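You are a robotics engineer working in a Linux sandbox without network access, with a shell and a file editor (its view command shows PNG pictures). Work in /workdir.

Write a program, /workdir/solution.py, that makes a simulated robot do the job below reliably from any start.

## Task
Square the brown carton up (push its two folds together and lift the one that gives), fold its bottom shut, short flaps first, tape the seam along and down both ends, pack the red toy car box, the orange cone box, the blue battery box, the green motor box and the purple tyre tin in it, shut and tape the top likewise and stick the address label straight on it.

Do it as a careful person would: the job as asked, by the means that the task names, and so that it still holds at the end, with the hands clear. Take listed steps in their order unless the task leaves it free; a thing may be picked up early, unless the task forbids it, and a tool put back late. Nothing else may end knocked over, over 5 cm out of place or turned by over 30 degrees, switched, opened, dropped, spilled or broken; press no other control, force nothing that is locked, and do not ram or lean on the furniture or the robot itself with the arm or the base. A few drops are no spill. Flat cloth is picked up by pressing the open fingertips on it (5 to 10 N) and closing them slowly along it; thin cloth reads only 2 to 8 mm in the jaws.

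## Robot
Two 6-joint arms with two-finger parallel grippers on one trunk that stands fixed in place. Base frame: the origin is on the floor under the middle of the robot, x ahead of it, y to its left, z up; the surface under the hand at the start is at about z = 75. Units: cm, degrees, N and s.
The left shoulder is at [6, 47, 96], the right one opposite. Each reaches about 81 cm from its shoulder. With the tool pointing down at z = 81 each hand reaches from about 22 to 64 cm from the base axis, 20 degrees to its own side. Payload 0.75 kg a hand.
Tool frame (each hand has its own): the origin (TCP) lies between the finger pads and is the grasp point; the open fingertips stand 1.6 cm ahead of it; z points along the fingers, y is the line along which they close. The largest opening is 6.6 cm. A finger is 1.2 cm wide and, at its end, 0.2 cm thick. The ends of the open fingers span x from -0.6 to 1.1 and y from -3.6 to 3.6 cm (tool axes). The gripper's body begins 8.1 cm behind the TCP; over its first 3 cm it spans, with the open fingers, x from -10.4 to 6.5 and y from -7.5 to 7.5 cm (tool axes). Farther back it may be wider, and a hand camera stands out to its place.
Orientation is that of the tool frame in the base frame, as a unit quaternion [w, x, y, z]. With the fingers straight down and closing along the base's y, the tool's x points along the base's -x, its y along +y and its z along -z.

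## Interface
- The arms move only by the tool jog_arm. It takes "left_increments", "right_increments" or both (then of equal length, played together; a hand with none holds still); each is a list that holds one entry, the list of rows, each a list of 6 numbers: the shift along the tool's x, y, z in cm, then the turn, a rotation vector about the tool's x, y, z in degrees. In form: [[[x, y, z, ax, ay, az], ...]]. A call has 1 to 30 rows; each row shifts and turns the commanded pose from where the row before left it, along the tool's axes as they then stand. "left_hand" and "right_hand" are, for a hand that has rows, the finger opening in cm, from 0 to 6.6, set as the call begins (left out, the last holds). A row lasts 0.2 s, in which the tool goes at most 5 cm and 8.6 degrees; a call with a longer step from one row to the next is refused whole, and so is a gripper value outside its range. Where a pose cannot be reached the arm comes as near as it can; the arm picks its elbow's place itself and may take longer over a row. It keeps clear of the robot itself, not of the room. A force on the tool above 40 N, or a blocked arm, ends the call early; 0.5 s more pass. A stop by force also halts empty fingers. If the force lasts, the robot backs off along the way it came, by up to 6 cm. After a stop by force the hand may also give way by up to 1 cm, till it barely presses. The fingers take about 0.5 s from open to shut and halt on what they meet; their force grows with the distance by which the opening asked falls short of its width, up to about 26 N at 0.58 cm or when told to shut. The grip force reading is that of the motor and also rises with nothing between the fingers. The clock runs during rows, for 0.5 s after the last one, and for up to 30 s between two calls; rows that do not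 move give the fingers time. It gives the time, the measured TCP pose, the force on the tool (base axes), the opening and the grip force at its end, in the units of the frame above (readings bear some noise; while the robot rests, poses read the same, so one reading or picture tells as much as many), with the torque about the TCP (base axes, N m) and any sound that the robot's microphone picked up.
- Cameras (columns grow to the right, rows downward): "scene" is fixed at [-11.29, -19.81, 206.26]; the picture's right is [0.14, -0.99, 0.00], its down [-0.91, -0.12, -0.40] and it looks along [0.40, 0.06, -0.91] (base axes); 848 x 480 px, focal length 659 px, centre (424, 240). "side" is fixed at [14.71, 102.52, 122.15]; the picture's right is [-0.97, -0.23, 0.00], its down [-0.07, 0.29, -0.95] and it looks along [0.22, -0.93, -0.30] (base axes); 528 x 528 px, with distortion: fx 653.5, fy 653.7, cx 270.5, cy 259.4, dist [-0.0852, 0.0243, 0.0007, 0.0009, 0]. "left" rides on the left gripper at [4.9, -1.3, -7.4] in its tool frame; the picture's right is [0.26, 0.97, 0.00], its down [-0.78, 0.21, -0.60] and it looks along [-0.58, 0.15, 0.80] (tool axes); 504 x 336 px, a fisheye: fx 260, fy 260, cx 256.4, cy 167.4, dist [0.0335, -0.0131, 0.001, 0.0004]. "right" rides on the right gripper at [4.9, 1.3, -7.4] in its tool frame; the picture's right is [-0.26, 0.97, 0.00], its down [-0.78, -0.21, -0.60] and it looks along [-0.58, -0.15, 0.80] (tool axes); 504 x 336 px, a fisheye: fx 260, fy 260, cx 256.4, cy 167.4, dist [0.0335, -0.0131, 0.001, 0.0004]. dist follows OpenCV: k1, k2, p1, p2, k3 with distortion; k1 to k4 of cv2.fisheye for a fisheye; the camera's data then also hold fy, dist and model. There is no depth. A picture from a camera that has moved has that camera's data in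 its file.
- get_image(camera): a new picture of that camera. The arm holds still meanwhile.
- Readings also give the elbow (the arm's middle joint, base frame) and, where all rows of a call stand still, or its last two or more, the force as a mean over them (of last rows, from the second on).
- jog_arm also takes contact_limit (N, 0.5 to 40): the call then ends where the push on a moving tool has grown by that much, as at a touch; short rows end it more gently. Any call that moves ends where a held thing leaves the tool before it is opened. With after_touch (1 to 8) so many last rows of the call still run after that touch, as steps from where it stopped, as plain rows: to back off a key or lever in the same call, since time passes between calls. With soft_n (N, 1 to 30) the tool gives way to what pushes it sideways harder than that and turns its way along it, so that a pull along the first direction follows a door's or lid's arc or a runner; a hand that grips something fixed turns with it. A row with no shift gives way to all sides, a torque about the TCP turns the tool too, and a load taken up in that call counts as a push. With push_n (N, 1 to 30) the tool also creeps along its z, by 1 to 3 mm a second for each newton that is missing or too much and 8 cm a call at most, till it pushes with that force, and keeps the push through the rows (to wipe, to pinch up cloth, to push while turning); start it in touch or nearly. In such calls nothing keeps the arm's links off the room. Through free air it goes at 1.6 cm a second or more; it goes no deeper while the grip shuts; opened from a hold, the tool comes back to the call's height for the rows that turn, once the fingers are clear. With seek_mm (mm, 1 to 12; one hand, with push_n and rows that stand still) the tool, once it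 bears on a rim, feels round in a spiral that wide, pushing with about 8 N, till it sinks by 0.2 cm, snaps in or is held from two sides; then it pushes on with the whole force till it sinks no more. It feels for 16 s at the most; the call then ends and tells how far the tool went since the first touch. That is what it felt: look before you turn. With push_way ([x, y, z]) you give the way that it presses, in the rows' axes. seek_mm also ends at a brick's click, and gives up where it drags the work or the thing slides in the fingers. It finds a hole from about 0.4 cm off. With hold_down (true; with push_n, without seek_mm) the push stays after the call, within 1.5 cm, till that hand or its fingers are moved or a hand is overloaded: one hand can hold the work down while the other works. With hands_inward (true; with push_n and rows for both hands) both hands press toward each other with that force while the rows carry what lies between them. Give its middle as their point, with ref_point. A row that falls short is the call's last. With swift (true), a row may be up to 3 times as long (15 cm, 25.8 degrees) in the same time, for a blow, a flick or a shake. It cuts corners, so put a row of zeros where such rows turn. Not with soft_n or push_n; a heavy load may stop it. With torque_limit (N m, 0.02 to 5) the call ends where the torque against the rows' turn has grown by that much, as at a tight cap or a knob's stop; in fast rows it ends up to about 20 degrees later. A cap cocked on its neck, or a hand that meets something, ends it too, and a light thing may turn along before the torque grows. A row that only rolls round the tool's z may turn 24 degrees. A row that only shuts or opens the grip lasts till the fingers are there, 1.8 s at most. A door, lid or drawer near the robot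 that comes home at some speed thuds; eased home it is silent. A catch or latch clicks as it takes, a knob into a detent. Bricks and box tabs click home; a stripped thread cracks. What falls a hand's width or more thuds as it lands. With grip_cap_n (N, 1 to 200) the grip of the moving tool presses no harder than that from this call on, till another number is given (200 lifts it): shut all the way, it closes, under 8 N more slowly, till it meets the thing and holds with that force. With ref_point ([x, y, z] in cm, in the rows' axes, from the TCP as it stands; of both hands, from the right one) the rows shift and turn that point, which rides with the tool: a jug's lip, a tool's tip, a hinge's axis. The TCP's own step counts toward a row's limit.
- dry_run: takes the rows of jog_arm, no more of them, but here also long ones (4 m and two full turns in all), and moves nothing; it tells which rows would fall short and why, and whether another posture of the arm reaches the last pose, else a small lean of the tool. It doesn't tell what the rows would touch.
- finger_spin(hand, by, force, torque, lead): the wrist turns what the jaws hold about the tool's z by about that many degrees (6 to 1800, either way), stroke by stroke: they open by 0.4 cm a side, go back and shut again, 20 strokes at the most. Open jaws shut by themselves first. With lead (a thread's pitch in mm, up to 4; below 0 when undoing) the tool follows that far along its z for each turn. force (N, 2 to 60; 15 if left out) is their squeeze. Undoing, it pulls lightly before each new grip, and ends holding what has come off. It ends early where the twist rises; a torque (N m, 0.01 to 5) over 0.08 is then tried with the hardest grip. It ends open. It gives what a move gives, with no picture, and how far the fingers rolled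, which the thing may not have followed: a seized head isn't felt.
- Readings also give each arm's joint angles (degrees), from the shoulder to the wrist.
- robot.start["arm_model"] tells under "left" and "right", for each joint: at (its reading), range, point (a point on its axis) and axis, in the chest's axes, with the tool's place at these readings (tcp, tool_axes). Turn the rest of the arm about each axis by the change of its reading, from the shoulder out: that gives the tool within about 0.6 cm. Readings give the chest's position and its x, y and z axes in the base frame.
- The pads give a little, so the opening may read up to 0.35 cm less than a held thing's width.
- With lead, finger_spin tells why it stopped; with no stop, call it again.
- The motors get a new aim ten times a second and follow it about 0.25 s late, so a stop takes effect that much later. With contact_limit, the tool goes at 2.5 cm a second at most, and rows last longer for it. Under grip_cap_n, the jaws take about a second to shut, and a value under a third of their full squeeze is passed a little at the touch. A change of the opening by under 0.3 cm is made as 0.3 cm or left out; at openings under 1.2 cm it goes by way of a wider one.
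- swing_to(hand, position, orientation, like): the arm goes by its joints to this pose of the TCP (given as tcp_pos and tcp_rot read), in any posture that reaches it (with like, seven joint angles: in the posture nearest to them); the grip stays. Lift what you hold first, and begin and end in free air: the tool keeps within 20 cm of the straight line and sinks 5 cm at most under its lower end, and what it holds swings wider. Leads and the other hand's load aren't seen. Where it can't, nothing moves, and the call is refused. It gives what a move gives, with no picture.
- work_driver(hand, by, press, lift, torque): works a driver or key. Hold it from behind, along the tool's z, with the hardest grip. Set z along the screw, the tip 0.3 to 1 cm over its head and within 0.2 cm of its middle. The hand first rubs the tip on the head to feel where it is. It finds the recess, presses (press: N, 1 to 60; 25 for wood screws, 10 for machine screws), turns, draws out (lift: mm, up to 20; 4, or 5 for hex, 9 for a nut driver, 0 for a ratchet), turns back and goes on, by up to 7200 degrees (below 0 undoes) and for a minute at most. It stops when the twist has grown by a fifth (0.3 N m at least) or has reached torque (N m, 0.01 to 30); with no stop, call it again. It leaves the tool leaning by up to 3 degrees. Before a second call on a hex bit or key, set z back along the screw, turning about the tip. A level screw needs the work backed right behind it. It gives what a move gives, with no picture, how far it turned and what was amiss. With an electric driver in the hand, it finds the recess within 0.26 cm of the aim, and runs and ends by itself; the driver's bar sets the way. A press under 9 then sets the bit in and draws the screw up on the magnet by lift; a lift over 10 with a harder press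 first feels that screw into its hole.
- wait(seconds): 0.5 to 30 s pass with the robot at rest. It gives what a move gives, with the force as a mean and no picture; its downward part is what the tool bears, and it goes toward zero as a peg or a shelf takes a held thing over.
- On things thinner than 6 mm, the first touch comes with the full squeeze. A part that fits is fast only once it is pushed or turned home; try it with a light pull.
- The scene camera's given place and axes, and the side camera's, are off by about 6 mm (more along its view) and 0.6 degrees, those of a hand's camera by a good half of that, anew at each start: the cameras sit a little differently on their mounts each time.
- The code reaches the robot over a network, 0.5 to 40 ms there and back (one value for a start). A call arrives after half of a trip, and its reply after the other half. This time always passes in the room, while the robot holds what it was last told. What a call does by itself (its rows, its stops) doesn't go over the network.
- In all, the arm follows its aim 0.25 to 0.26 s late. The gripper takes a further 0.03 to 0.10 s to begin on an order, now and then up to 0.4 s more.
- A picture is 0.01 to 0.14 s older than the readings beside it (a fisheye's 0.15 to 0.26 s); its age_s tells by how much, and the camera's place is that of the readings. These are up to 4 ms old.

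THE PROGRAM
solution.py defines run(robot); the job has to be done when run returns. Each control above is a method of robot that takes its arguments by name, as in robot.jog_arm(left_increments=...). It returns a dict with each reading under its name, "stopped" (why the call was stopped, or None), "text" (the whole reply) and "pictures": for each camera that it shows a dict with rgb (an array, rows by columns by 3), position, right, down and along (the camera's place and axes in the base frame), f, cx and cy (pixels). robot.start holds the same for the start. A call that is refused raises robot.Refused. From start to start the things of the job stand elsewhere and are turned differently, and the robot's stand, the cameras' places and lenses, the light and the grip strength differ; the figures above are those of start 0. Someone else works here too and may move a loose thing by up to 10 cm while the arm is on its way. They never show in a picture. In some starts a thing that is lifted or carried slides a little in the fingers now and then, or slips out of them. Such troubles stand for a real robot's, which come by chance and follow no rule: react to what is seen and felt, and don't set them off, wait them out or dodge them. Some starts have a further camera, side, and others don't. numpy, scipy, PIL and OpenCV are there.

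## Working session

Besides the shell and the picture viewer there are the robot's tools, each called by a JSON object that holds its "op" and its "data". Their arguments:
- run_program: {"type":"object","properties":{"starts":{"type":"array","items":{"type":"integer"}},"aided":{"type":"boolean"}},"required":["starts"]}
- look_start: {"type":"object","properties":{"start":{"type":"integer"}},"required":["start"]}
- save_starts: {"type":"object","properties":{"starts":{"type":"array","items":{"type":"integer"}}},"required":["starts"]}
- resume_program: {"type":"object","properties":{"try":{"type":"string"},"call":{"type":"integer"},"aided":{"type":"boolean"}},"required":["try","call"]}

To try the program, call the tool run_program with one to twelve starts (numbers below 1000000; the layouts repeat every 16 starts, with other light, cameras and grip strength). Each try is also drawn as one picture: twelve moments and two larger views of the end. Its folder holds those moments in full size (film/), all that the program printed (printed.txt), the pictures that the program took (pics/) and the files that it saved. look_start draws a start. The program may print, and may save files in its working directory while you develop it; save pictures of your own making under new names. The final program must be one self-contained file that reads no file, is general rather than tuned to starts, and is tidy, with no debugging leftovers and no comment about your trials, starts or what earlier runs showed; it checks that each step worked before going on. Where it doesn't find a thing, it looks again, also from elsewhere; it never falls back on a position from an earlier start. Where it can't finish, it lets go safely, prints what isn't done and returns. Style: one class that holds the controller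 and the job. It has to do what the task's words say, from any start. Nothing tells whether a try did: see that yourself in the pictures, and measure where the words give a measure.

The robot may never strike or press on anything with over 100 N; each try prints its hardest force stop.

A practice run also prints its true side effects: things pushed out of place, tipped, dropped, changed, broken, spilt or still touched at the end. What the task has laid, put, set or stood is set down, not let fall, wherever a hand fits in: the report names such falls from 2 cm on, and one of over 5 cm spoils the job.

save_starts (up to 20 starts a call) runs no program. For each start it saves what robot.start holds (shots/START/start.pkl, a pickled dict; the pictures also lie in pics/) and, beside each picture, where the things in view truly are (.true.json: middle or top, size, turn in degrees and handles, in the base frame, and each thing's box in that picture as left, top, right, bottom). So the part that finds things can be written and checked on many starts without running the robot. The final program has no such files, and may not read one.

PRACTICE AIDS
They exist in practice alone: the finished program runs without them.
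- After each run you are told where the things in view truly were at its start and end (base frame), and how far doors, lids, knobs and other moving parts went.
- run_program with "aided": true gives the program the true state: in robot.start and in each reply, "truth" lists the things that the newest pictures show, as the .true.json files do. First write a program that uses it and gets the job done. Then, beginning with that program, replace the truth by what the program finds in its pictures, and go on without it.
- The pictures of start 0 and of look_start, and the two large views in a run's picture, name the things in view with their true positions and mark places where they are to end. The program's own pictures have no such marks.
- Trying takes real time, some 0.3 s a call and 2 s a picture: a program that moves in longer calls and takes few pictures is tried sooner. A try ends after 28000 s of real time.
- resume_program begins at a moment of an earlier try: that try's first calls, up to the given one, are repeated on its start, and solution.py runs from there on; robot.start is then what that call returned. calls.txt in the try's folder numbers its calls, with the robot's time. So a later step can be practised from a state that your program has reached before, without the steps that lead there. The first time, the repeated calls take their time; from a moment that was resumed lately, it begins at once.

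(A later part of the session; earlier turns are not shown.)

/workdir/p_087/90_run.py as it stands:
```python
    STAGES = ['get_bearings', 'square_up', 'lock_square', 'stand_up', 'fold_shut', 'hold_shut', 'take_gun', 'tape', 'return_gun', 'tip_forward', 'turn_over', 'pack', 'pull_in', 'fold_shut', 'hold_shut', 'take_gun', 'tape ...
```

```bash
cd /workdir && cat p/30_square.py p/33_carry.py p/35_flaps.py
```

```text
    # ------------------------------------------------------------ the carton's state

    def note(self, axes, upper, lower):
        """Takes the carton to stand with these axes, turned by its heading, and with its flaps at these angles."""
        self.attitude, self.upper, self.lower = axes, upper, lower
        self.looks['carton'] = 'brown', list(resting(panels(axes, upper, lower)))

    def body(self, place=None, axes=None):
        """The pose of the carton's middle, as it is or as it would rest at a place with these axes."""
        middle, level = spot(self.place['carton'] if place is None else place)
        axes = self.attitude if axes is None else axes
        return middle - panels(axes, self.upper, self.lower)[..., 2].min() * Z, level @ axes

    def at(self, along, across, high):
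        """The point so far along the carton's seam, across it and above its upper short flaps' hinges."""
        middle, axes = self.body()
        return middle + axes @ vec(along, across, RIM + high)

    def finger(self, point, axes, across=0.0):
        """The pose for a fingertip at such a point, with tool axes given in the carton's."""
        return tip_at(self.at(*point), self.body()[1] @ axes, across)

    def stand_back(self):
        """Takes the hands to where their cameras see the carton from its sides; gives all cameras' pictures."""
        target = spot(self.place['carton'])[0] + 8 * Z
        self.travel(**{hand: easiest(hand, [self.viewpoint(hand, target, pointing(-azimuth * SIDE[hand], dip), 40)
                                            for dip in (42, 55) for azimuth in (90, 105)]) for hand in SIDE},
                    left_hand=6.6, right_hand=6.6)
        return [self.look(name) for name in ('scene', *SIDE)]

    def find_carton(self):
        """Finds the opened carton from above and from its sides; gives the angle between its walls."""
        views = self.seek('carton', self.stand_back())
        figures, score, share = fit(views, 'brown', lambda at: within(at, resting(panels(self.attitude, self.upper, self.lower, at[3]))),
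                                    np.append(self.place['carton'], 88), vec(0.4, 0.4, 2, 3))
        self.place['carton'] = figures[:3]
        self.say('square', figures, score, share, cams=())
        return figures[3]

    # ------------------------------------------------------------ squaring the carton

    def stop_pose(self, place, along, inward, high, lean=26):
        """The left hand's pose with its shut fingers at the flat carton's left fold."""
        return tip_at(within(place, (along, 19.2 - inward, high + 0.25)), turn(Z, place[2]) @ pointing(-90, 90 - lean, 180))

    def lift_pose(self, place, along, inward, high, lean=14):
        """The right hand's pose with the pad of its outer finger at the flat carton's right fold."""
        return tip_at(within(place, (along, inward - 18.5, high)), turn(Z, place[2]) @ turn(X, lean) @ DOWN, -3.3)

    def make_room(self):
        """Slides the flat carton to where it lies straight and both its folds can be got at."""
        sheet = block((-12.7, -18.6, 0.5), (12.7, 18.6, 0.5))

        def merit(place):
            hands = [hand_points(self.stop_pose(place, -3, -1, 0.3), 0), hand_points(self.lift_pose(place, -3, -1.5, 0.3))]
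            return (3 * min(self.room(np.vstack([within(place, sheet), *hands]), 'carton'), 2) - 0.3 * abs(place[2])
                    - 0.2 * abs(place[0] - near) - max(near - place[0], 0) - 0.1 * abs(place[1] + 17))

        near = max(42, self.place['table'][0] + 13)
        for _ in range(4):
            above = self.viewpoint('right', spot(self.place['tape gun'])[0] - 8 * X, pointing(45, 70), 40)
            self.travel(right=above)
            views = [self.look('scene'), self.look('right')]
            self.seek('tape gun', views)
            self.seek('carton', views)
            now = self.place['carton']
            best = max((vec(near + x, y, angle) for x in (0, 2) for y in range(-30, -5) for angle in (-8, 0, 8)), key=merit)
            if merit(now) > merit(best) - 1.5:
                return
            press = [tip_at(within(place, (-2, -4, 1)), turn(Z, place[2]) @ DOWN) for place in np.linspace(now, best, 6)]
            self.travel(right=shifted(press[0], 2 * Z), right_hand=6.6)
            sink = -(self.touch('right', press[0]) + 1.0) * Z
            self.move(right=[shifted(pose, sink) for pose in press], step=0.8, angle=3, touching=['right'])
            self.move(right=shifted(press[-1], 5 * Z), step=1)

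    def square_up(self):
        """Pushes the two folds together, lifts the right one and takes it over till the walls stand square."""
        for height in (0.8, 0.65, 0.95, 0.5, 0.8):
            self.make_room()
            if self.raise_fold(self.place['carton'], height):
                return
        raise RuntimeError('the carton does not open')

    def raise_fold(self, place, height):
        """One go at it, with the right fingertip so high against its fold; tells whether the carton gave."""
        def left(inward, high, lean=26):
            return self.stop_pose(place, -3, inward, high + level['left'], lean)

        def right(inward, high, lean=14):
            return self.lift_pose(place, -3, inward, high + level['right'], lean)

        def follow(*angles):
            squeeze = np.interp(angles, (2, 10, 25, 45, 70, 90), (0.5, 2.1, 2.1, 1.2, 0.7, 0.3))
            self.move(left=[left(np.interp(a, (2, 10, 45, 90), (-0.3, 0.6, 0.3, -0.5)), np.interp(a, (60, 78), (-0.3, 3)),
                                 np.interp(a, (60, 82), (26, 36))) for a in angles],
                      right=[right(first + 15 * (1 - cos(a)) + more, height - 0.5 + 15 * sin(a) - np.interp(a, (25, 60), (0, 1.3)),
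                                   np.interp(a, (30, 90), (14, 4))) for a, more in zip(angles, squeeze)],
                      step=0.7, touching=SIDE)

        def span():
            return np.linalg.norm(self.tip('left') - self.tip('right', -3.3))

        level = dict.fromkeys(SIDE, 0)
        self.travel(left=left(-1, 4), right=right(-1.5, 4), left_hand=0, right_hand=6.6)
        self.move(left=left(-1, 1.5), right=right(-1.5, 1.5), step=1)
        level['left'], level['right'] = -self.touch('left', left(-1, 0)), -self.touch('right', right(-1.5, 0))
        self.move(left=left(-0.8, 0), right=right(-1.5, height), step=0.5)
        self.move(left=left(-0.3, -0.3), right=right(-0.6, height), step=0.4, touching=SIDE)
        first = self.touch('right', right(-0.6, height), turn(Z, place[2]) @ Y, 3.5, needed=False) - 0.6
        flat = span()
        self.say('at folds', level, first, flat)
        if first < 2:
            follow(*range(4, 17, 2))
            follow(*range(19, 38, 3))
            self.say('pushed', span() - flat)
        if first >= 2 or not 0.8 < flat - span() < 4.5 or self.lag('right') @ Y > -0.4:
            self.move(left=[left(-0.8, 0)] * 2 + [left(-1, 5)], right=[right(1, 2), right(-1.5, 2), right(-1.5, 5)], step=0.7)
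            return False
        follow(*range(40, 62, 3))
        follow(*range(64, 92, 3))
        self.say('arc')
        top = vec(*self.tip('right', 3.3)[:2], TABLE + 15.75 + level['right'])
        self.move(right=pushing(tip_at(top, turn(Z, place[2]) @ turn(X, -4) @ DOWN, 3.3), (0, 3, -19)), angle=2)
        self.move(left=[left(-2, 5, 36), left(-6, 12, 36)], step=1.5)
        self.say('held')
        self.place['carton'] = vec(*within(place, (0, 7.6 + first, 0))[:2], place[2])
        self.note(LYING, OPEN, OPEN)
        return True

    def lock_square(self):
        """Folds in the left short flap, which keeps the walls square."""
        place = self.place['carton']

        def push(angle, out=0.5):
            point = (-4.65 - 5.5 * cos(angle) - out * sin(angle), 11.3 - 5.5 * sin(angle) + out * cos(angle), 8)
            return tip_at(within(place, point), turn(Z, place[2]) @ pointing(-30, 20))

        self.travel(left=shifted(push(-20), 5 * Y + 4 * Z))
        self.move(left=push(-20))
        self.move(left=[pushing(push(angle), np.interp(angle, (0, 35), (0, 4)) * vec(sin(angle), -cos(angle), 0))
                        for angle in range(-10, 101, 10)], step=1)
        self.say('flap')
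        self.move(left=[push(70), push(30, 1.5), shifted(push(-20), 3 * Y + 2 * Z), shifted(push(-20), 5 * Y + 7 * Z)], step=1.5)
        self.move(right=[shifted(self.aim['right'], up * Z) for up in (0, 1, 6)], step=1)
        self.note(LYING, (48, 0, 0, 0), OPEN)


    # ------------------------------------------------------------ moving the carton

    def tray_edge(self):
        return within(self.place['tray'], LOOKS['tray'][1][0])[:, 1].min()

    def bench(self):
        """The place at which both hands can work on the carton's upper end."""
        return vec(np.interp(self.place['table'][0], (15, 23, 31, 37), (36, 41, 41, 46)), min(-12, self.tray_edge() - 13.5), -5)

    def berth(self):
        """The place at which the carton is packed."""
        return vec(self.bench()[0] - 2, min(-19, self.tray_edge() - 27), 0)

    def course(self, place, tip=0, yaw=0, lift=2.0):
        """The poses by which the carton goes to a place just above the table, tipped forward and turned on the way."""
        poses, start = [], self.place['carton']
        for t in np.linspace(0, 1, 13):
            axes = turn(Z, yaw * np.interp(t, (0.3, 1), (0, 1))) @ turn(Y, tip * np.interp(t, (0, 0.7), (0, 1))) @ self.attitude
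            poses.append(shifted(self.body(start + t * (place - start), axes), lift * Z))
        self.place['carton'] = place
        self.note(axes, self.upper, self.lower)
        return poses + [self.body()]

    def carry(self, along, slant, place, **way):
        """Takes the carton to a place by its upper right flap, gripped so far along it with the tool at this slant."""
        grasp = turn(Y, -slant) @ DOWN

        def on_flap(body, back=0.0):
            return body[0] + body[1] @ (vec(along, -7.7, 10.6) - back * grasp[:, 2]), body[1] @ grasp

        self.travel(right=shifted(on_flap(self.body(), 6), 1.5 * Z), right_hand=6.6)
        self.confirm('carton')
        self.move(right=[shifted(on_flap(self.body(), 1.5), 1.0 * Z), on_flap(self.body())], step=1.5)
        self.grip('right', 0, touching=['right'], grip_cap_n=200)
        self.say('taken', self.opening('right'))
        if not 0.12 < self.opening('right') < 0.8:
            raise RuntimeError('the flap is not between the fingers')
        self.move(right=[on_flap(body) for body in self.course(place, **way)], step=1.5, angle=5, touching=['right'])
        self.say('carried', self.opening('right'))
        self.grip('right', 4)
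        self.move(right=on_flap(self.body(), 6))

    def stand_up(self):
        """Stands the lying carton on its far end, with its seam away from the robot."""
        self.find_carton()
        self.carry(1, 20, self.bench(), tip=90, yaw=-90)

    def tip_forward(self):
        """Takes the carton between both hands and sets it on its far wall."""
        def clasping(bodies, gap, force=0):
            return {hand: [pushing(tip_at(middle + axes @ vec(1.2 * side - 3.4, side * (7.85 + gap), 0.5),
                                          axes @ pointing(-90 * side, 0, -10 * side)), -side * force * axes[:, 1])
                           for middle, axes in bodies] for hand, side in SIDE.items()}

        self.find_carton()
        self.travel(**{hand: shifted(poses[0], 4 * Z) for hand, poses in clasping([self.body()], 4).items()}, left_hand=6.6, right_hand=6.6)
        self.confirm('carton')
        self.move(**clasping([self.body()], 1.5), step=1.5)
        for gap in np.arange(0.6, -2.5, -0.4):
            self.move(**clasping([self.body()], gap), step=0.5, touching=SIDE)
            held = (self.lag('left') - self.lag('right'))[1]
            if held > 1:
                break
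        else:
            raise RuntimeError('the carton is not between the hands')
        gap += held / 2
        self.move(**clasping([self.body()], gap, 7), step=0.5)
        self.say('clasped', gap, held)
        course = self.course(self.place['carton'] * (1, 1, 0), tip=90)
        self.move(**clasping(course[:5], gap, 7), step=1, angle=4)
        self.say('tipping')
        self.move(**clasping(course[5:], gap, 7), step=1, angle=4)
        self.say('tipped')
        self.move(**clasping([self.body()], gap), step=0.5, touching=SIDE)
        self.move(**clasping([self.body()], 4), step=1)
        self.note(turn(Y, -90), OPEN, SHUT)

    def turn_over(self):
        """Sets the carton, which is on its far wall, on its taped end at the place for packing."""
        self.find_carton()
        self.carry(2, -12, self.berth(), tip=90)
    # ------------------------------------------------------------ folding an end shut

    def on_near_flap(self, angle, off=0.0):
        """The left hand's pose with its shut fingers on the near short flap at this angle, or so far off it."""
        radius, out = np.interp(angle, (30, 100), (5.2, 3.9)), 0.3 + off
        pose = self.finger((-11.3 + radius * sin(angle) - out * cos(angle), np.interp(angle, (40, 90), (-0.5, 1)),
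                            radius * cos(angle) + out * sin(angle)), pointing(-25, 42, -60))
        force = 0 if off else np.interp(angle, (0, 35), (0, 4))
        return pushing(pose, self.body()[1] @ (force * vec(cos(angle), 0, -sin(angle))))

    def on_far_flap(self, angle, radius=None, off=0.0):
        """The right hand's pose with the farther of its open fingers on the far short flap at this angle, or so far off it."""
        radius, lean = radius or np.interp(angle, (30, 95), (5.5, 6.6)), np.interp(angle, (20, 90), (28, 12))
        pose = self.finger((11.3 - radius * sin(angle) + (0.3 + off) * cos(angle), np.interp(angle, (40, 90), (-1.5, -3.2)),
                            radius * cos(angle) + (0.2 + off) * sin(angle)), turn(X, lean) @ WEDGE, 3.3)
        force = 0 if off else np.interp(angle - self.upper[0], (0, 35, 105), (0, 26, 38)) / radius
        return pushing(pose, self.body()[1] @ (force * vec(-cos(angle), 0, -sin(angle))))

    def wedging(self, along, high, force=0):
        """The right hand's pose with its open fingers between the short flaps' edges."""
        return pushing(self.finger((along, -3.6, high), pointing(0, 86, 90)), -force * Z)

    def on_long_flap(self, hand, angle, force=0.0, up=0.0, along=None):
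        """The pose with the flank of the shut fingers on the edge of the hand's long flap, bearing down on it."""
        side, level = SIDE[hand], self.body()[1]
        axes = level @ pointing(-78 * side, np.interp(angle, (55, 85), (15, 26)), 180)
        edge = self.at(along or (-5.5 if hand == 'left' else 0), side * 7.7 * (1 - sin(angle)), 0.45 + 7.7 * cos(angle) + 0.17 * sin(angle) + up)
        return pushing((edge - axes @ vec(-1.2, 0, -0.4), axes), -force * Z)

    def fold_shut(self):
        """Folds the upper end's short flaps in and holds them down till a long flap is over them; creases both long flaps."""
        def crease(hand, first, last):
            self.move(**{hand: [self.on_long_flap(hand, angle, np.interp(angle, (35, 60, 85), (8.5, 6, 5.5)))
                                for angle in range(first, last + 1, 5)]}, step=0.7)

        def let_go(hand):
            self.move(**{hand: [self.on_long_flap(hand, angle, np.interp(angle, (45, 80), (0, 4))) for angle in range(80, 34, -5)]
                         + [self.on_long_flap(hand, 20, up=3), shifted(self.on_long_flap(hand, 0, up=6), 4 * SIDE[hand] * Y)]}, step=1.5)

        self.find_carton()
        near = [self.on_near_flap(min(angle + max(angle - 50, 0) / 3, 102)) for angle in range(-15, 106, 8)]
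        far = [self.on_far_flap(angle) for angle in range(-15, 106, 8)]
        self.travel(left=self.on_near_flap(-25, 3), right=shifted(self.on_far_flap(max(self.upper[0] - 30, -15)), 4.5 * Z),
                    left_hand=0, right_hand=6.6)
        self.confirm('carton')
        if self.upper[0]:       # a creased far flap cannot bear against the near one; pressed down, it pins the carton
            self.move(left=near[0], right=[self.on_far_flap(angle, 3.8) for angle in range(20, 101, 10)], step=1)
            self.say('pinned')
            self.move(left=near, step=1)
            self.say('near')
            self.move(right=[self.on_far_flap(90, 3.8, 1.5), self.on_far_flap(80, 6.2, 2), self.on_far_flap(85, 6.2)], step=1)
        else:
            self.move(left=near, right=far[:-2], step=1)
        self.say('short flaps')
        self.move(right=[self.wedging(1.6, -0.4, 4), self.wedging(1.0, -1.8, 4)], step=0.7)
        self.say('far down')
        self.move(right=self.wedging(0, -3, 4), step=0.5)
        self.say('wedge')
        self.move(left=[self.on_near_flap(90, 1.5), self.on_near_flap(30, 5), self.on_near_flap(20, 9)],
                  step=1.5)
        self.say('wedged')
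        self.travel(left=self.on_long_flap('left', 0, up=3))
        self.move(left=self.on_long_flap('left', 0), step=1)
        crease('left', 0, 40)
        self.say('left 40')
        self.move(right=[self.wedging(0, -2), self.wedging(0, 11), shifted(self.wedging(0, 15), -7 * Y)], step=2)
        self.say('out')
        crease('left', 45, 85)
        self.say('left 85')
        let_go('left')
        self.note(UPRIGHT, (90, 90, 42, 0), self.lower)
        self.find_carton()
        self.travel(right=self.on_long_flap('right', 0, up=3), right_hand=0)
        self.move(right=self.on_long_flap('right', 0), step=1)
        crease('right', 0, 40)
        self.say('right 40')
        crease('right', 45, 85)
        self.say('right 85')
        let_go('right')
        self.note(UPRIGHT, (90, 90, 40, 40), self.lower)


    def on_face(self, angle, off=0.0):
        """The right hand's pose with its shut fingertips on the creased right flap at this angle, or so far off it."""
        out, force = 0.65 + off, 0 if off else np.interp(angle, (40, 90), (0, 8))
        pose = self.finger((5.5, 5 * sin(angle) - out * cos(angle) - 7.7, 0.45 + 5 * cos(angle) + out * sin(angle)),
                           pointing(80, 55, 180))
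        return pushing(pose, self.body()[1] @ (force * vec(0, cos(angle), -sin(angle))))

    def holding(self, along, across, high, force=0, dip=28):
        """The left hand's pose with its shut fingers laid over the long flaps."""
        return pushing(self.finger((along, across, 1.35 + high), pointing(-80, dip, 180)), -force * Z)

    def hold_shut(self):
        """Closes both long flaps, the right one ahead, and leaves the left hand pressing on their seam."""
        self.find_carton()
        self.travel(left=self.on_long_flap('left', 20, up=3, along=-3), right=self.on_face(20, 3), left_hand=0, right_hand=0)
        self.confirm('carton')
        angles = range(30, 91, 5)
        self.move(left=[self.on_long_flap('left', angle, np.interp(angle, (35, 85), (0, 6)), along=-3) for angle in angles],
                  right=[self.on_face(min(30 + 1.3 * (angle - 30), 90)) for angle in angles], step=0.7)
        self.say('closed')
        self.move(left=[self.holding(-3, -2.4, 0, 8), self.holding(-3, -2.4, 0, 19)], step=0.5)
        self.move(right=[self.on_face(90, 0.5), self.on_face(90, 3), shifted(self.on_face(90, 7), -12 * Y)], step=2)
        self.say('held')
        self.note(UPRIGHT, SHUT, self.lower)
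```

```bash
cd /workdir && cat p/40_tape.py p/45_pack.py
```

```text
    # ------------------------------------------------------------ the tape gun

    def on_gun(self, place, angle=0):
        """The right hand's pose on the handle of the gun at this place, with the gun tipped up on its roller."""
        pivot = vec(11.6, GUN_GRASP[1], 0)
        return within(place, pivot + turn(Y, angle) @ (GUN_GRASP - pivot)), turn(Z, place[2]) @ DOWN

    def note_gun(self, roller, swing):
        """Takes the gun to be held with its roller at this point of the tool, swung down by this angle between the pads."""
        self.swing, self.contact['right'] = swing, roller
        axes = DOWN.T @ turn(Y, swing)
        self.load['right'] = roller + (np.vstack([block(s.min(0), s.max(0), 3) for s in BULK['tape gun']]) - ROLLER) @ axes.T
        self.weight['right'] = [(roller + axes @ (GUN_MIDDLE - ROLLER), 3.6 * Z)]

    def sight_gun(self):
        """Learns from above how the gun sits in the hand; tells how far off it was."""
        (point, axes), roller = self.pose('right'), self.contact['right']

        def model(at):
            return [point + axes @ roller + (at[0], at[1], 0) + (points - ROLLER) @ (axes @ DOWN.T @ turn(Y, at[2])).T
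                    for points in GUN]

        at, _, share = fit([self.look('scene')], 'amber', model, vec(0, 0, self.swing), vec(0.7, 0.7, 3))
        if share < 0.4:
            raise RuntimeError('the tape gun is not in the hand')
        self.note_gun(roller + at[:2] @ axes[:2], at[2])
        self.say('sighted', at, share)
        return np.linalg.norm(at[:2])

    def take_gun(self):
        """Grips the handle lightly and lifts it, so that the gun swings down between the pads; then grips hard."""
        self.travel(right=self.viewpoint('right', spot(self.place['tape gun'])[0] - 8 * X, pointing(45, 70), 30), right_hand=5)
        if not self.find('tape gun', [self.look('scene'), self.look('right')]):
            raise RuntimeError('the tape gun is not to be seen')
        place = self.place['tape gun']
        self.travel(right=shifted(self.on_gun(place), 5 * Z))
        self.move(right=self.on_gun(place), step=1.5)
        self.grip('right', 0, rows=7, touching=['right'], grip_cap_n=9)
        if self.gun_home is None or apart(place, self.gun_home) > 3:
            self.gun_home = place
        del self.place['tape gun']
        self.held['right'] = 'tape gun', self.return_gun
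        self.move(right=[pushing(self.on_gun(place, angle), 2 * Z) for angle in range(5, 41, 5)], step=1)
        self.grip('right', 0, touching=['right'], grip_cap_n=200)
        self.note_gun(DOWN.T @ turn(Y, 42) @ (ROLLER - GUN_GRASP) + 0.5 * Z, 42)
        self.move(right=shifted(self.on_gun(place, 42), 5 * Z), step=1)
        self.say('lifted', self.opening('right'))

    def return_gun(self):
        place = self.gun_home
        self.travel(right=aloft(0))
        self.move(right=shifted(self.on_gun(place, self.swing), 6 * Z))
        self.move(right=self.on_gun(place, self.swing), step=1)
        self.weight['right'], self.load['right'], self.contact['right'] = [], np.zeros((0, 3)), TIP
        self.move(right=[self.on_gun(place, angle) for angle in np.linspace(self.swing, 0, 8)], step=1, touching=['right'])
        self.say('laid')
        self.grip('right', 5)
        del self.held['right']
        self.move(right=shifted(self.on_gun(place), 8 * Z), step=2)
        self.place['tape gun'] = place

    # ------------------------------------------------------------ taping

    def rolling(self, along, high, lean, force=(0, 0), across=0.0):
        """The right hand's pose with the roller over the seam's line, pressing with a force along the seam and upward."""
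        level = self.body()[1]
        axes = level @ turn(Y, -lean) @ np.column_stack([-Z, X, -Y]) @ turn(Y, -self.swing) @ DOWN
        return pushing((self.at(along, across, high) - axes @ self.contact['right'], axes), level @ vec(force[0], 0, force[1]))

    def line_up(self, *where):
        """Brings the roller over the seam's line, by sight."""
        for _ in range(3):
            self.move(right=self.rolling(*where))
            if self.sight_gun() < 0.4:
                break
        self.move(right=self.rolling(*where))

    def tape(self):
        """Holds the upper end shut and rolls tape up its far wall, along its seam and down its near wall."""
        wall, top, depth = 12.45, 1.9, -4.8
        self.find('carton', [self.look('scene')], 3)
        self.move(right=self.rolling(4, 3, 15, across=-20), step=2, angle=5)
        self.move(right=self.rolling(8.5, top + 3.5, 15, across=-12))
        self.line_up(8.5, top + 3.5, 15)
        self.move(right=self.rolling(8.5, top + 1.5, 15))
        sunk = self.touch('right', self.rolling(8.5, top + 1.5, 15), most=4.5) - 1.5
        self.note_gun(self.contact['right'] + sunk * self.aim['right'][1][2], self.swing)
        self.say('felt', sunk)
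        self.line_up(8.5, top + 1.2, 15)
        self.move(right=[self.rolling(wall + 1.2, top + 1.2, 20), self.rolling(wall + 1.2, depth, 5), self.rolling(wall, depth, 5)], step=1.5)
        self.move(right=self.rolling(wall, depth, 5, (-6, 0)), step=0.6)
        self.say('far wall', self.last['right_torque'], self.opening('right'))
        self.move(right=self.rolling(wall, -0.3, 12, (-6, 0)), step=0.6)
        self.say('far edge', self.last['right_torque'], self.opening('right'))
        self.move(right=[self.rolling(wall, -0.3, 12), self.rolling(wall + 1, 0, 15), self.rolling(wall + 0.5, top + 1, 20),
                         self.rolling(10.5, top + 1, 15)], step=1)
        self.move(right=[self.rolling(10.5, top, 15), self.rolling(10.5, top, 15, (0, -8)), self.rolling(3.5, top, 5, (0, -8))], step=0.6)
        self.say('top')
        self.move(left=[self.holding(-3, -2.4, 0), self.holding(-3, -2.4, 2), self.holding(0, 5, 2, dip=35), self.holding(0, 5, 0, dip=35),
                        self.holding(0, 5, 0, 19, 35)], step=1)
        self.say('shifted')
        self.move(right=[self.rolling(-10.5, top, 12, (0, -8))], step=0.6)
        self.say('near edge')
        self.move(right=[self.rolling(-10.5, top, 12), self.rolling(-11, top + 4, 12), self.rolling(-6, top + 4, 12, across=-15)], step=2)
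        for pose in (aloft(90), aloft(-130), self.rolling(-wall - 2, top + 6, 60, across=-8)):
            self.travel(right=pose)
        self.line_up(-wall - 2, top + 2, 60)
        self.move(right=[self.rolling(-wall - 1.5, -0.3, 60), self.rolling(-wall, -0.3, 60)], step=1)
        self.move(right=self.rolling(-wall, -0.3, 60, (6.5, 0)), step=0.6)
        self.say('near wall', self.last['right_torque'], self.opening('right'))
        self.move(right=self.rolling(-wall, depth, 60, (6.5, 0)), step=0.6)
        self.say('near foot', self.last['right_torque'], self.opening('right'))
        self.move(right=[self.rolling(-wall, depth, 60), self.rolling(-wall - 2, depth, 60), self.rolling(-wall - 2, top + 6, 60, across=-8)], step=1.5)
        self.travel(right=aloft(-130))
        self.move(left=[self.holding(0, 5, 0, dip=35), self.holding(0, 7, 5, dip=35)], step=1)
        self.say('taped')

    def taped(self, seen, middle, out, length):
        """Whether the picture shows tape on both sides of the seam's line, over a length of a face about this point."""
        axes = self.body()[1] @ np.column_stack([np.cross(Y, out), Y, out])
        plane = grid(self.at(*middle), axes, (length / 2, 6.5), 4)
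        colours = cv2.blur(sample(seen, plane).astype('float32') * self.gains[seen['name']], (5, 3)) + 2
        redness = np.log(colours[..., 0] / colours[..., 2])
        lanes = np.minimum(redness[18:26].max(0), redness[27:35].max(0)) - np.median(np.r_[redness[:10], redness[-10:]])
        self.say('tape', lanes.min(), np.median(lanes), cams=())
        self.keep('tape', sample(seen, grid(self.at(*middle), axes, (length / 2 + 3, 9), 8)), lanes)
        return lanes.min() > 0.2

    def inspect_tape(self):
        """Looks at the seam and at both end walls; tells whether the tape is all there."""
        self.find_carton()
        whole = [self.taped(self.look('scene'), (0, 0, 0.7), Z, 19)]
        self.park('left')
        for end in (1, -1):
            middle = (11.5 * end, 0, -2.3)
            self.travel(right=self.vantage('right', self.at(*middle), self.body()[1] @ unit((end, -0.5, 0.4)), 26))
            whole.append(self.taped(self.look('right'), middle, end * X, 3.5))
        return all(whole)

    def seal(self):
        """Tapes the upper end shut."""
        self.hold_shut()
        self.take_gun()
        self.tape()
        self.return_gun()
        if not self.inspect_tape():
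            self.say('TAPE INCOMPLETE')

    # ------------------------------------------------------------ packing

    def relay(self, name):
        """A free place beside the carton at which the right hand can take this thing."""
        edge, space = self.place['table'][0], block((-4.5, -5, 1), (4.5, 5, 1))
        spots = [vec(np.clip(38, edge + 7, edge + 14) + more, self.berth()[1] + 21, -90) for more in (0, 4, -4, 8)]
        return max(spots, key=lambda place: min(self.room(within(place, space), name, 'tray', 'platform'), 1))

    def packed(self, name):
        """Whether a thing was last seen inside the carton."""
        middle, axes = self.body()
        return np.all(np.abs((spot(self.place[name])[0] - middle) @ axes)[:2] < (11.3, 7.8))

    def on_thing(self, name, place, dip, up=0.0, back=0.0):
        """The pose round a thing at this place, or so far above and behind; the hand points along the place's heading."""
        axes = pointing(place[2], dip)
        return within(place, (3.3 - abs(SLOTS[name][1]), 0, GOODS[name][2] - 0.3 + up)) - back * axes[:, 2], axes

    def grasps(self, name, hands, dips):
        """Ways to take a thing up, as merit, hand, place and dip; the merit is negative for those that will not do."""
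        length, width, _ = GOODS[name]
        x, y, angle = self.place[name]
        for azimuth in range(0, 360, 30) if length == width else (angle, angle + 180):
            for hand, dip in [(hand, dip) for hand in hands for dip in dips]:
                poses = [self.on_thing(name, (x, y, azimuth), dip, *off) for off in ((0, 0), (1, 10), (8, 0))]
                free = min(leeway(hand, pose) for pose in poses)
                room = min(self.room(hand_points(pose, min(width + 1.6, 6.6)), name, 'tray') for pose in poses) if free > 0 else 0
                yield min(free - 10, 12, 12 * room) - dip / 100, hand, vec(x, y, azimuth), dip

    def pick(self, name, hands, dips):
        """Takes a thing up by its sides, in the best of these ways; gives the hand and its dip."""
        width, before = GOODS[name][1], vec(0, 0, 0)
        for _ in range(4):
            _, hand, place, dip = max(self.grasps(name, hands, dips), key=lambda grasp: grasp[0])
            self.travel(**{hand: self.on_thing(name, place, dip, 1, 10), hand + '_hand': 6.6})
            if apart(place, before) < 0.8:
                break
            before = place
            self.seek(name, [self.look(hand), self.look('scene')])
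        self.move(**{hand: self.on_thing(name, place, dip, 0.5, 3.5), hand + '_hand': min(width + 1.8, 6.6)}, step=2)
        self.move(**{hand: self.on_thing(name, place, dip)}, step=1, touching=[hand])
        if self.lag(hand)[2] < 1:
            self.grip(hand, 0, touching=[hand], grip_cap_n=200)
        self.say('gripped', name, hand, dip, self.opening(hand))
        if not self.holds(hand) or self.lag(hand)[2] >= 1:
            raise RuntimeError(f'the {name} is not between the fingers')
        point, axes = self.on_thing(name, place, dip)
        self.load[hand] = (within(place, LOOKS[name][1][0]) - point) @ axes
        self.held[hand] = name, lambda: self.put_by(hand, name, dip)
        del self.place[name]
        self.move(**{hand: self.on_thing(name, place, dip, 6)}, step=1.5)
        return hand, dip

    def holds(self, hand):
        return 2.3 < self.opening(hand) < 6.3

    def put(self, hand, name, place, dip, base, over):
        """Lowers the thing from so high over a place till it rests on what is there, and lets it go."""
        self.move(**{hand: self.on_thing(name, place, dip, base + 4.5)}, step=1.5)
        sunk = self.touch(hand, self.on_thing(name, place, dip, base + 4.5), most=4.7, needed=False, firm=0.8)
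        self.say('down', name, self.opening(hand), sunk)
        if not self.holds(hand):
            raise RuntimeError(f'the {name} has slipped')
        self.grip(hand, min(self.opening(hand) + 1.2, 6.6), touching=[hand])
        self.load[hand], self.place[name] = np.zeros((0, 3)), place
        del self.held[hand]
        self.move(**{hand: self.on_thing(name, place, dip, over)}, step=2)

    def put_by(self, hand, name, dip):
        """Sets the thing down beside the carton."""
        place = max((self.relay(name) + (0, 0, turned) for turned in (0, 180)),
                    key=lambda place: min(leeway(hand, self.on_thing(name, place, dip, up)) for up in (0, 7)))
        self.travel(**{hand: self.on_thing(name, place, dip, 7)})
        self.put(hand, name, place, dip, -0.3, 7)

    def shove(self, name, slot):
        """Pushes the thing that was put first on to the carton's far end, by opening the fingers beside it."""
        def beside(along, up):
            return shifted(self.on_thing(name, slot, 61, up), (along - SLOTS[name][0]) * self.body()[1][:, 0])

        self.move(right=beside(-1.2, 6), right_hand=0, step=1)
        self.move(right=beside(-1.2, 0.5), step=1.5)
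        self.grip('right', 6.6)
        self.move(right=beside(1.9, 0.5), step=0.7, touching=['right'])
        self.say('shoved')
        self.move(right=[beside(0.5, 0.5), beside(0.5, 6)], step=1.5)

    def pack(self, name):
        """Puts a thing in the carton with the right hand; where that cannot get at it, it is first set beside the carton."""
        self.park()
        overview = [self.look('scene')]
        for other in list(GOODS)[list(GOODS).index(name) + 1:]:
            self.find(other, overview)
        self.seek(name, overview, 12, 90)
        if self.packed(name):
            return
        if max(grasp[0] for grasp in self.grasps(name, ['right'], [61])) < 3:
            hand, dip = self.pick(name, SIDE, (61, 75, 90))
            self.put_by(hand, name, dip)
        self.find_carton()
        self.park('left')
        self.pick(name, ['right'], [61])
        along, across = SLOTS[name]
        slot = vec(*self.at(along, across, 0)[:2], self.place['carton'][2] + 90 * np.sign(across))
        self.travel(right=self.on_thing(name, slot, 61, 20.5))
        self.confirm('carton')
        self.put('right', name, slot, 61, 0.5, 6)
        if name == next(iter(GOODS)):
            self.shove(name, slot)
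        self.move(right=shifted(self.aim['right'], 14.5 * Z), step=2)

    def pull_in(self):
        """Slides the packed carton to the bench."""
        self.find_carton()
        for name in GOODS:
            self.place.pop(name, None)
        self.carry(0, 10, self.bench(), lift=0.2)
```

```bash
cd /workdir && cat p/50_label.py p/90_run.py p/95_dev.py; cat s/l; V=0 p/b; tail -3 solution.py
```

```text
    # ------------------------------------------------------------ the label

    def pinching(self, place, along, high, dip, back=0.0):
        """The left hand's pose, so far behind a point over a label's place, for a label that dips away from it."""
        axes = spot(place)[1] @ turn(Y, dip) @ pointing(-13, 0, 90)
        return tip_at(within(place, (along, 0, high)) - back * axes[:, 2], axes)

    def take_label(self):
        """Pinches the label's overhang and peels it off the feeder."""
        self.park()
        self.seek('carton', [self.look('scene')])
        self.seek('label', [self.look('scene')])
        place = self.place['label']
        self.travel(left=shifted(self.pinching(place, -4.4, 7.9, 18, 6), 3 * Z), left_hand=3.2)
        self.move(left=[self.pinching(place, -4.4, 7.9, 18, back) for back in (4, 0)], step=1)
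        self.grip('left', 0, touching=['left'], grip_cap_n=200)
        self.say('pinched', self.opening('left'))
        self.move(left=[self.pinching(place, along, high, dip) for along, high, dip in
                        ((-4.3, 9.4, 20), (-4, 12, 22), (-2.8, 16, 20), (-3.5, 19.5, 15))], step=0.7)

    def sight_label(self, place, along, high):
        """Where the label would come to lie that the hand holds over this place."""
        def model(at):
            return [within(at, [(along + x, y, high + z) for x, z in ends for y in (-3.8, 3.8)])
                    for ends in zip(curve(at[3]), curve(at[3])[1:])]

        def curve(droop):
            dips = 15 + droop * vec(0, 0.6, 0.9, 1)
            return np.cumsum([(-1.3 * cos(15), 1.3 * sin(15)), *zip(2.85 * cos(dips), -2.85 * sin(dips))], axis=0)

        seen = self.look('scene')
        at, _, share = fit([seen], 'white', model, np.append(place, 25), vec(0.5, 0.5, 3, 5))
        self.say('label', at, at[:3] - place, share)
        if share < 0.5:
            raise RuntimeError('the label is not in the hand')
        return at[:3]

    def dabbing(self, place, along, across, up=0.0):
        """The right hand's pose with its fingertips pressing on the label at this place, or so far above."""
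        pose = tip_at(within(place, (along, across, 10.8 + up)), spot(place)[1] @ pointing(85, 65, 180))
        return pushing(pose, (0 if up else -9) * Z)

    def stick_label(self):
        """Lays the label along the seam, its far end first, and presses it down all over."""
        self.take_label()
        self.confirm('carton')
        goal = vec(*self.at(0, 2.5, 0)[:2], self.place['carton'][2])
        self.move(left=self.pinching(goal, -3.4, 19.5, 15))
        place = 2 * goal - self.sight_label(goal, -3.4, 19.5)
        self.move(left=self.pinching(place, -3.4, 19.5, 15))
        self.sight_label(goal, -3.4, 19.5)
        self.travel(right=self.dabbing(goal, 3, -14, 6), right_hand=1.8)
        self.move(left=[self.pinching(place, *where) for where in ((-3.4, 16, 15), (-3.7, 14.5, 15), (-4.1, 13, 15), (-4.2, 12.2, 18))],
                  step=0.5)
        self.say('laid', self.label_truth(), cams=())
        self.move(right=[self.dabbing(goal, 3.9, 0, 3), self.dabbing(goal, 3.9, 0, 0.5), self.dabbing(goal, 3.9, 0),
                         self.dabbing(goal, 3.9, 0, 1.5), self.dabbing(goal, 1, 0, 1.5), self.dabbing(goal, 1, 0)], step=1)
        self.say('pinned', self.label_truth(), cams=())
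        self.move(left=[self.pinching(place, -4.2, 12.5, 18)] * 4, left_hand=1.3)
        self.say('opened', self.label_truth(), cams=())
        self.move(left=[self.pinching(place, -7, 12.5, 18), self.pinching(place, -9, 14, 18, 2)], step=0.5)
        self.say('left', self.label_truth(), cams=())
        self.park('left')
        self.move(right=self.dabbing(goal, 1, 0, 1.5), step=1)
        for along, across in [(along, across) for along in (0, -3.9, 3.9) for across in (0, -2.6, 2.6)]:
            self.move(right=[self.dabbing(goal, along, across, up) for up in (2.2, 0, 0, 0, 2.2)], step=1)
        self.say('dabbed', self.label_truth(), cams=())
        self.park('right')
        self.say('done', self.label_truth())

    # ------------------------------------------------------------ the job

    def steps(self):
        return [('finding the things', self.get_bearings), ('squaring the carton up', self.open_up),
                ('standing it up', self.stand_up), ('folding its bottom shut', self.fold_shut), ('taping its bottom', self.seal),
                ('tipping it', self.tip_forward), ('turning it over', self.turn_over),
                *[(f'packing the {name}', lambda name=name: self.pack(name)) for name in GOODS],
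                ('drawing it near', self.pull_in), ('folding its top shut', self.fold_shut), ('taping its top', self.seal),
                ('sticking the label on', self.stick_label)]

    def open_up(self):
        self.square_up()
        self.lock_square()

    def recover(self):
        """After a mishap: puts down what the hands still hold, notes where they lost the rest, and draws them back."""
        self.last = self.robot.wait(seconds=1)
        for hand in SIDE:
            if hand in self.held and self.opening(hand) < 1:
                self.place[self.held.pop(hand)[0]] = self.tip(hand) * (1, 1, 0)
                self.load[hand], self.weight[hand], self.contact[hand] = np.zeros((0, 3)), [], TIP
            self.aim[hand] = self.pose(hand)
            self.rebase(hand)
            if hand not in self.held:
                self.grip(hand, min(self.opening(hand) + 1.5, 6.6))
        self.park(*(SIDE.keys() - self.held))
        for _, put_down in list(self.held.values()):
            put_down()
        self.park()

    def attempt(self, what, step):
        """Does a step, beginning anew after each mishap; tells whether it got done."""
        for again in range(5):
            try:
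                if again:
                    self.recover()
                step()
                return True
            except (RuntimeError, self.robot.Refused) as error:
                print(f'While {what}: {error}')
        return False


import pickle, glob, os, time
np.set_printoptions(precision=1, suppress=True, linewidth=200)


import builtins
def print(*a, **k):
    if 'MOCK' in globals(): return builtins.print(*a, **k)
    with open('log.txt', 'a') as f: builtins.print(*a, file=f)
    if not str(a[0]).startswith((' #', '==', '   ')) or 'LOUD' in globals(): builtins.print(*a)


class Counter:
    def __init__(s, robot): s.r = robot; s.n = 0; s.start = robot.start; s.Refused = getattr(robot, 'Refused', Exception); s.truth = {}
    def __getattr__(s, k):
        def f(**a):
            out = getattr(s.r, k)(**a); s.n += 1
            if k == 'get_image': s.truth.update({t['name']: dict(t, n=s.n) for t in out.get('truth', [])})
            elif out.get('stopped') and 'contact_limit' not in a: print('   STOP', s.n, out['stopped'][:60])
            if out.get('sound'): print('   SOUND', s.n, out['sound'])
            return out
        return f


class Dev(Packer):
    def told(s, since=0):
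        T = {n: t for n, t in s.robot.truth.items() if t['n'] > since}; c = T.get('brown carton')
        return (f"C{c['centre']} {c.get('yaw')} t{c.get('tilt')} " if c else '') + ' '.join(sorted(f"{n.split()[2][0]}{n.split()[3][0]}={t['now']:.0f}" for n, t in T.items() if n.startswith('brown') and 'now' in t and abs(t['now']) > 1 and n[13:] not in ('back wall',)))
    def label_truth(s):
        if 'MOCK' in globals() or not VERBOSE: return ''
        s.look('scene'); t = s.robot.truth.get('address label'); return f"{t['centre']} {t.get('yaw')} t{t.get('tilt')} {t.get('foot_top_z')}" if t else ''
    def gun_truth(s, n):
        t = s.robot.truth.get('red tape gun')
        if 'tape gun' in s.place or not t or t['n'] <= n or 'handles' not in t: return ''
        p, R = s.pose('right'); c = vec(*t['handles'][0]); w = vec(*t['centre']) - c; a = unit(np.cross(w, R[:, 1])); h = turn(a, -11.3) @ unit(w); b = np.cross(a, h)
        P = c + 23.3 * h - 2.7 * b; m, K = s.body(); ht = R.T @ h
        return f"roller{(P - m) @ K - RIM * Z} lean {np.degrees(np.arcsin(h @ K[:, :2]))} swing {heading((-ht[0], ht[2])):.1f} off{R.T @ (P - p) - s.contact['right']}"
    def say(s, *a, cams=('scene',)):
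        if 'MOCK' in globals() or not VERBOSE: return
        n = s.robot.n
        for c in cams: s.log.append(('say', a[0], {k: v for k, v in s.look(c).items() if k != 'tint'}, {h: s.pose(h) for h in SIDE}, s.gains, dict(s.robot.truth)))
        print(f' #{n}', *[np.round(v, 2) if isinstance(v, (float, np.ndarray)) else {k: round(float(w), 2) for k, w in v.items()} if isinstance(v, dict) else v for v in a], *[f"{h[0]}{s.lag(h)}" for h in SIDE], s.told(n), s.gun_truth(n))
    def keep(s, *a):
        if 'MOCK' not in globals(): s.log.append((*a, {}))
    def find(s, name, views, *a, **k):
        if 'MOCK' in globals(): return True
        before = s.place[name]; r = Packer.find(s, name, views, *a, **k)
        if s.index and (name not in GOODS or len(a) or len(views) > 1 or apart(before, s.place[name]) > 1):
            s.log.append((name, s.place[name], s.looks[name], [{k: v for k, v in p.items() if k != 'tint'} for p in views], s.gains, dict(s.robot.truth)))
            print(f' #{s.robot.n} found' if r else f' #{s.robot.n} NOT FOUND', name, s.place[name], f'{apart(before, s.place[name]):.1f}', s.told(s.robot.n - 6) if name == 'carton' else '')
        return r


def saved_state(start):
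    best = []
    for folder in sorted(glob.glob('/workdir/runs/*/calls.txt'))[-40:]:
        times = {int(l.split()[0]): float(l.split()[1]) for l in open(folder) if l[0].isdigit()}
        for path in glob.glob(folder[:-9] + 'state_*.pkl'):
            n = int(path.split('_')[-1][:-4])
            if abs(times.get(n, -9) - start['t']) < 0.3:
                st = pickle.load(open(path, 'rb'))
                best.append((abs(times[n] - start['t']) + sum(np.linalg.norm(forward(h, np.delete(start[h + '_joint angles'], 2) + st['offset'][h])[0] - st['aim'][h][0]) for h in SIDE), path, n))
    return min(best)[1:]


def run(robot):
    resumed = 'MOCK' not in globals() and ('arm_model' not in robot.start or robot.start.get('t', 1) > 0)
    d = Dev.__new__(Dev) if resumed else Dev(Counter(robot)); d.log = []; first = 0
    if 'MOCK' in globals(): robot.prepare(d); first = 1
    elif resumed:
        d.robot = Counter(robot); path, n = saved_state(robot.start); print('from', path[14:]); state = pickle.load(open(path, 'rb')); d.__dict__.update(state); d.robot.n = n; d.last = d.robot.wait(seconds=0.5)
        first = globals().get('STEP', state['index'] + 1)
    try:
        for d.index, (what, step) in list(enumerate(d.steps()))[first:globals().get('LAST')]:
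            if 'MOCK' in globals(): robot.stage = f'{d.index} {what[-14:]}'; step(); continue
            if not d.attempt(what, step): print('FAIL', what, d.robot.n); break
            pickle.dump({k: v for k, v in d.__dict__.items() if k not in ('robot', 'log', 'last')}, open(f'state_{d.robot.n}.pkl', 'wb')); print(f'== {d.index} {what} #{d.robot.n} t={d.last["t"]:.0f}')
        else: 'MOCK' in globals() or print('ALL DONE')
    except RuntimeError as e: print('FAIL', what, d.robot.n, e)
    finally:
        if 'MOCK' not in globals(): pickle.dump(d.log, open('finds.pkl', 'wb'))
#!/bin/bash
# l RUN N [WIDTH]: last N log lines, short
tail -n ${2:-8} /workdir/runs/$1*/log.txt | sed -E 's/ (bb|fb|lb|rb)=90//g; s/  +/ /g; s/\[ /[/g; s/ \]/]/g; s/-0\. /0 /g; s/ t90//' | cut -c1-${3:-150}
    finally:
        if 'MOCK' not in globals(): pickle.dump(d.log, open('finds.pkl', 'wb'))
VERBOSE = 0
```

```bash
cd /workdir && V=1 p/b; tail -1 solution.py
```

```text
VERBOSE = 1
```

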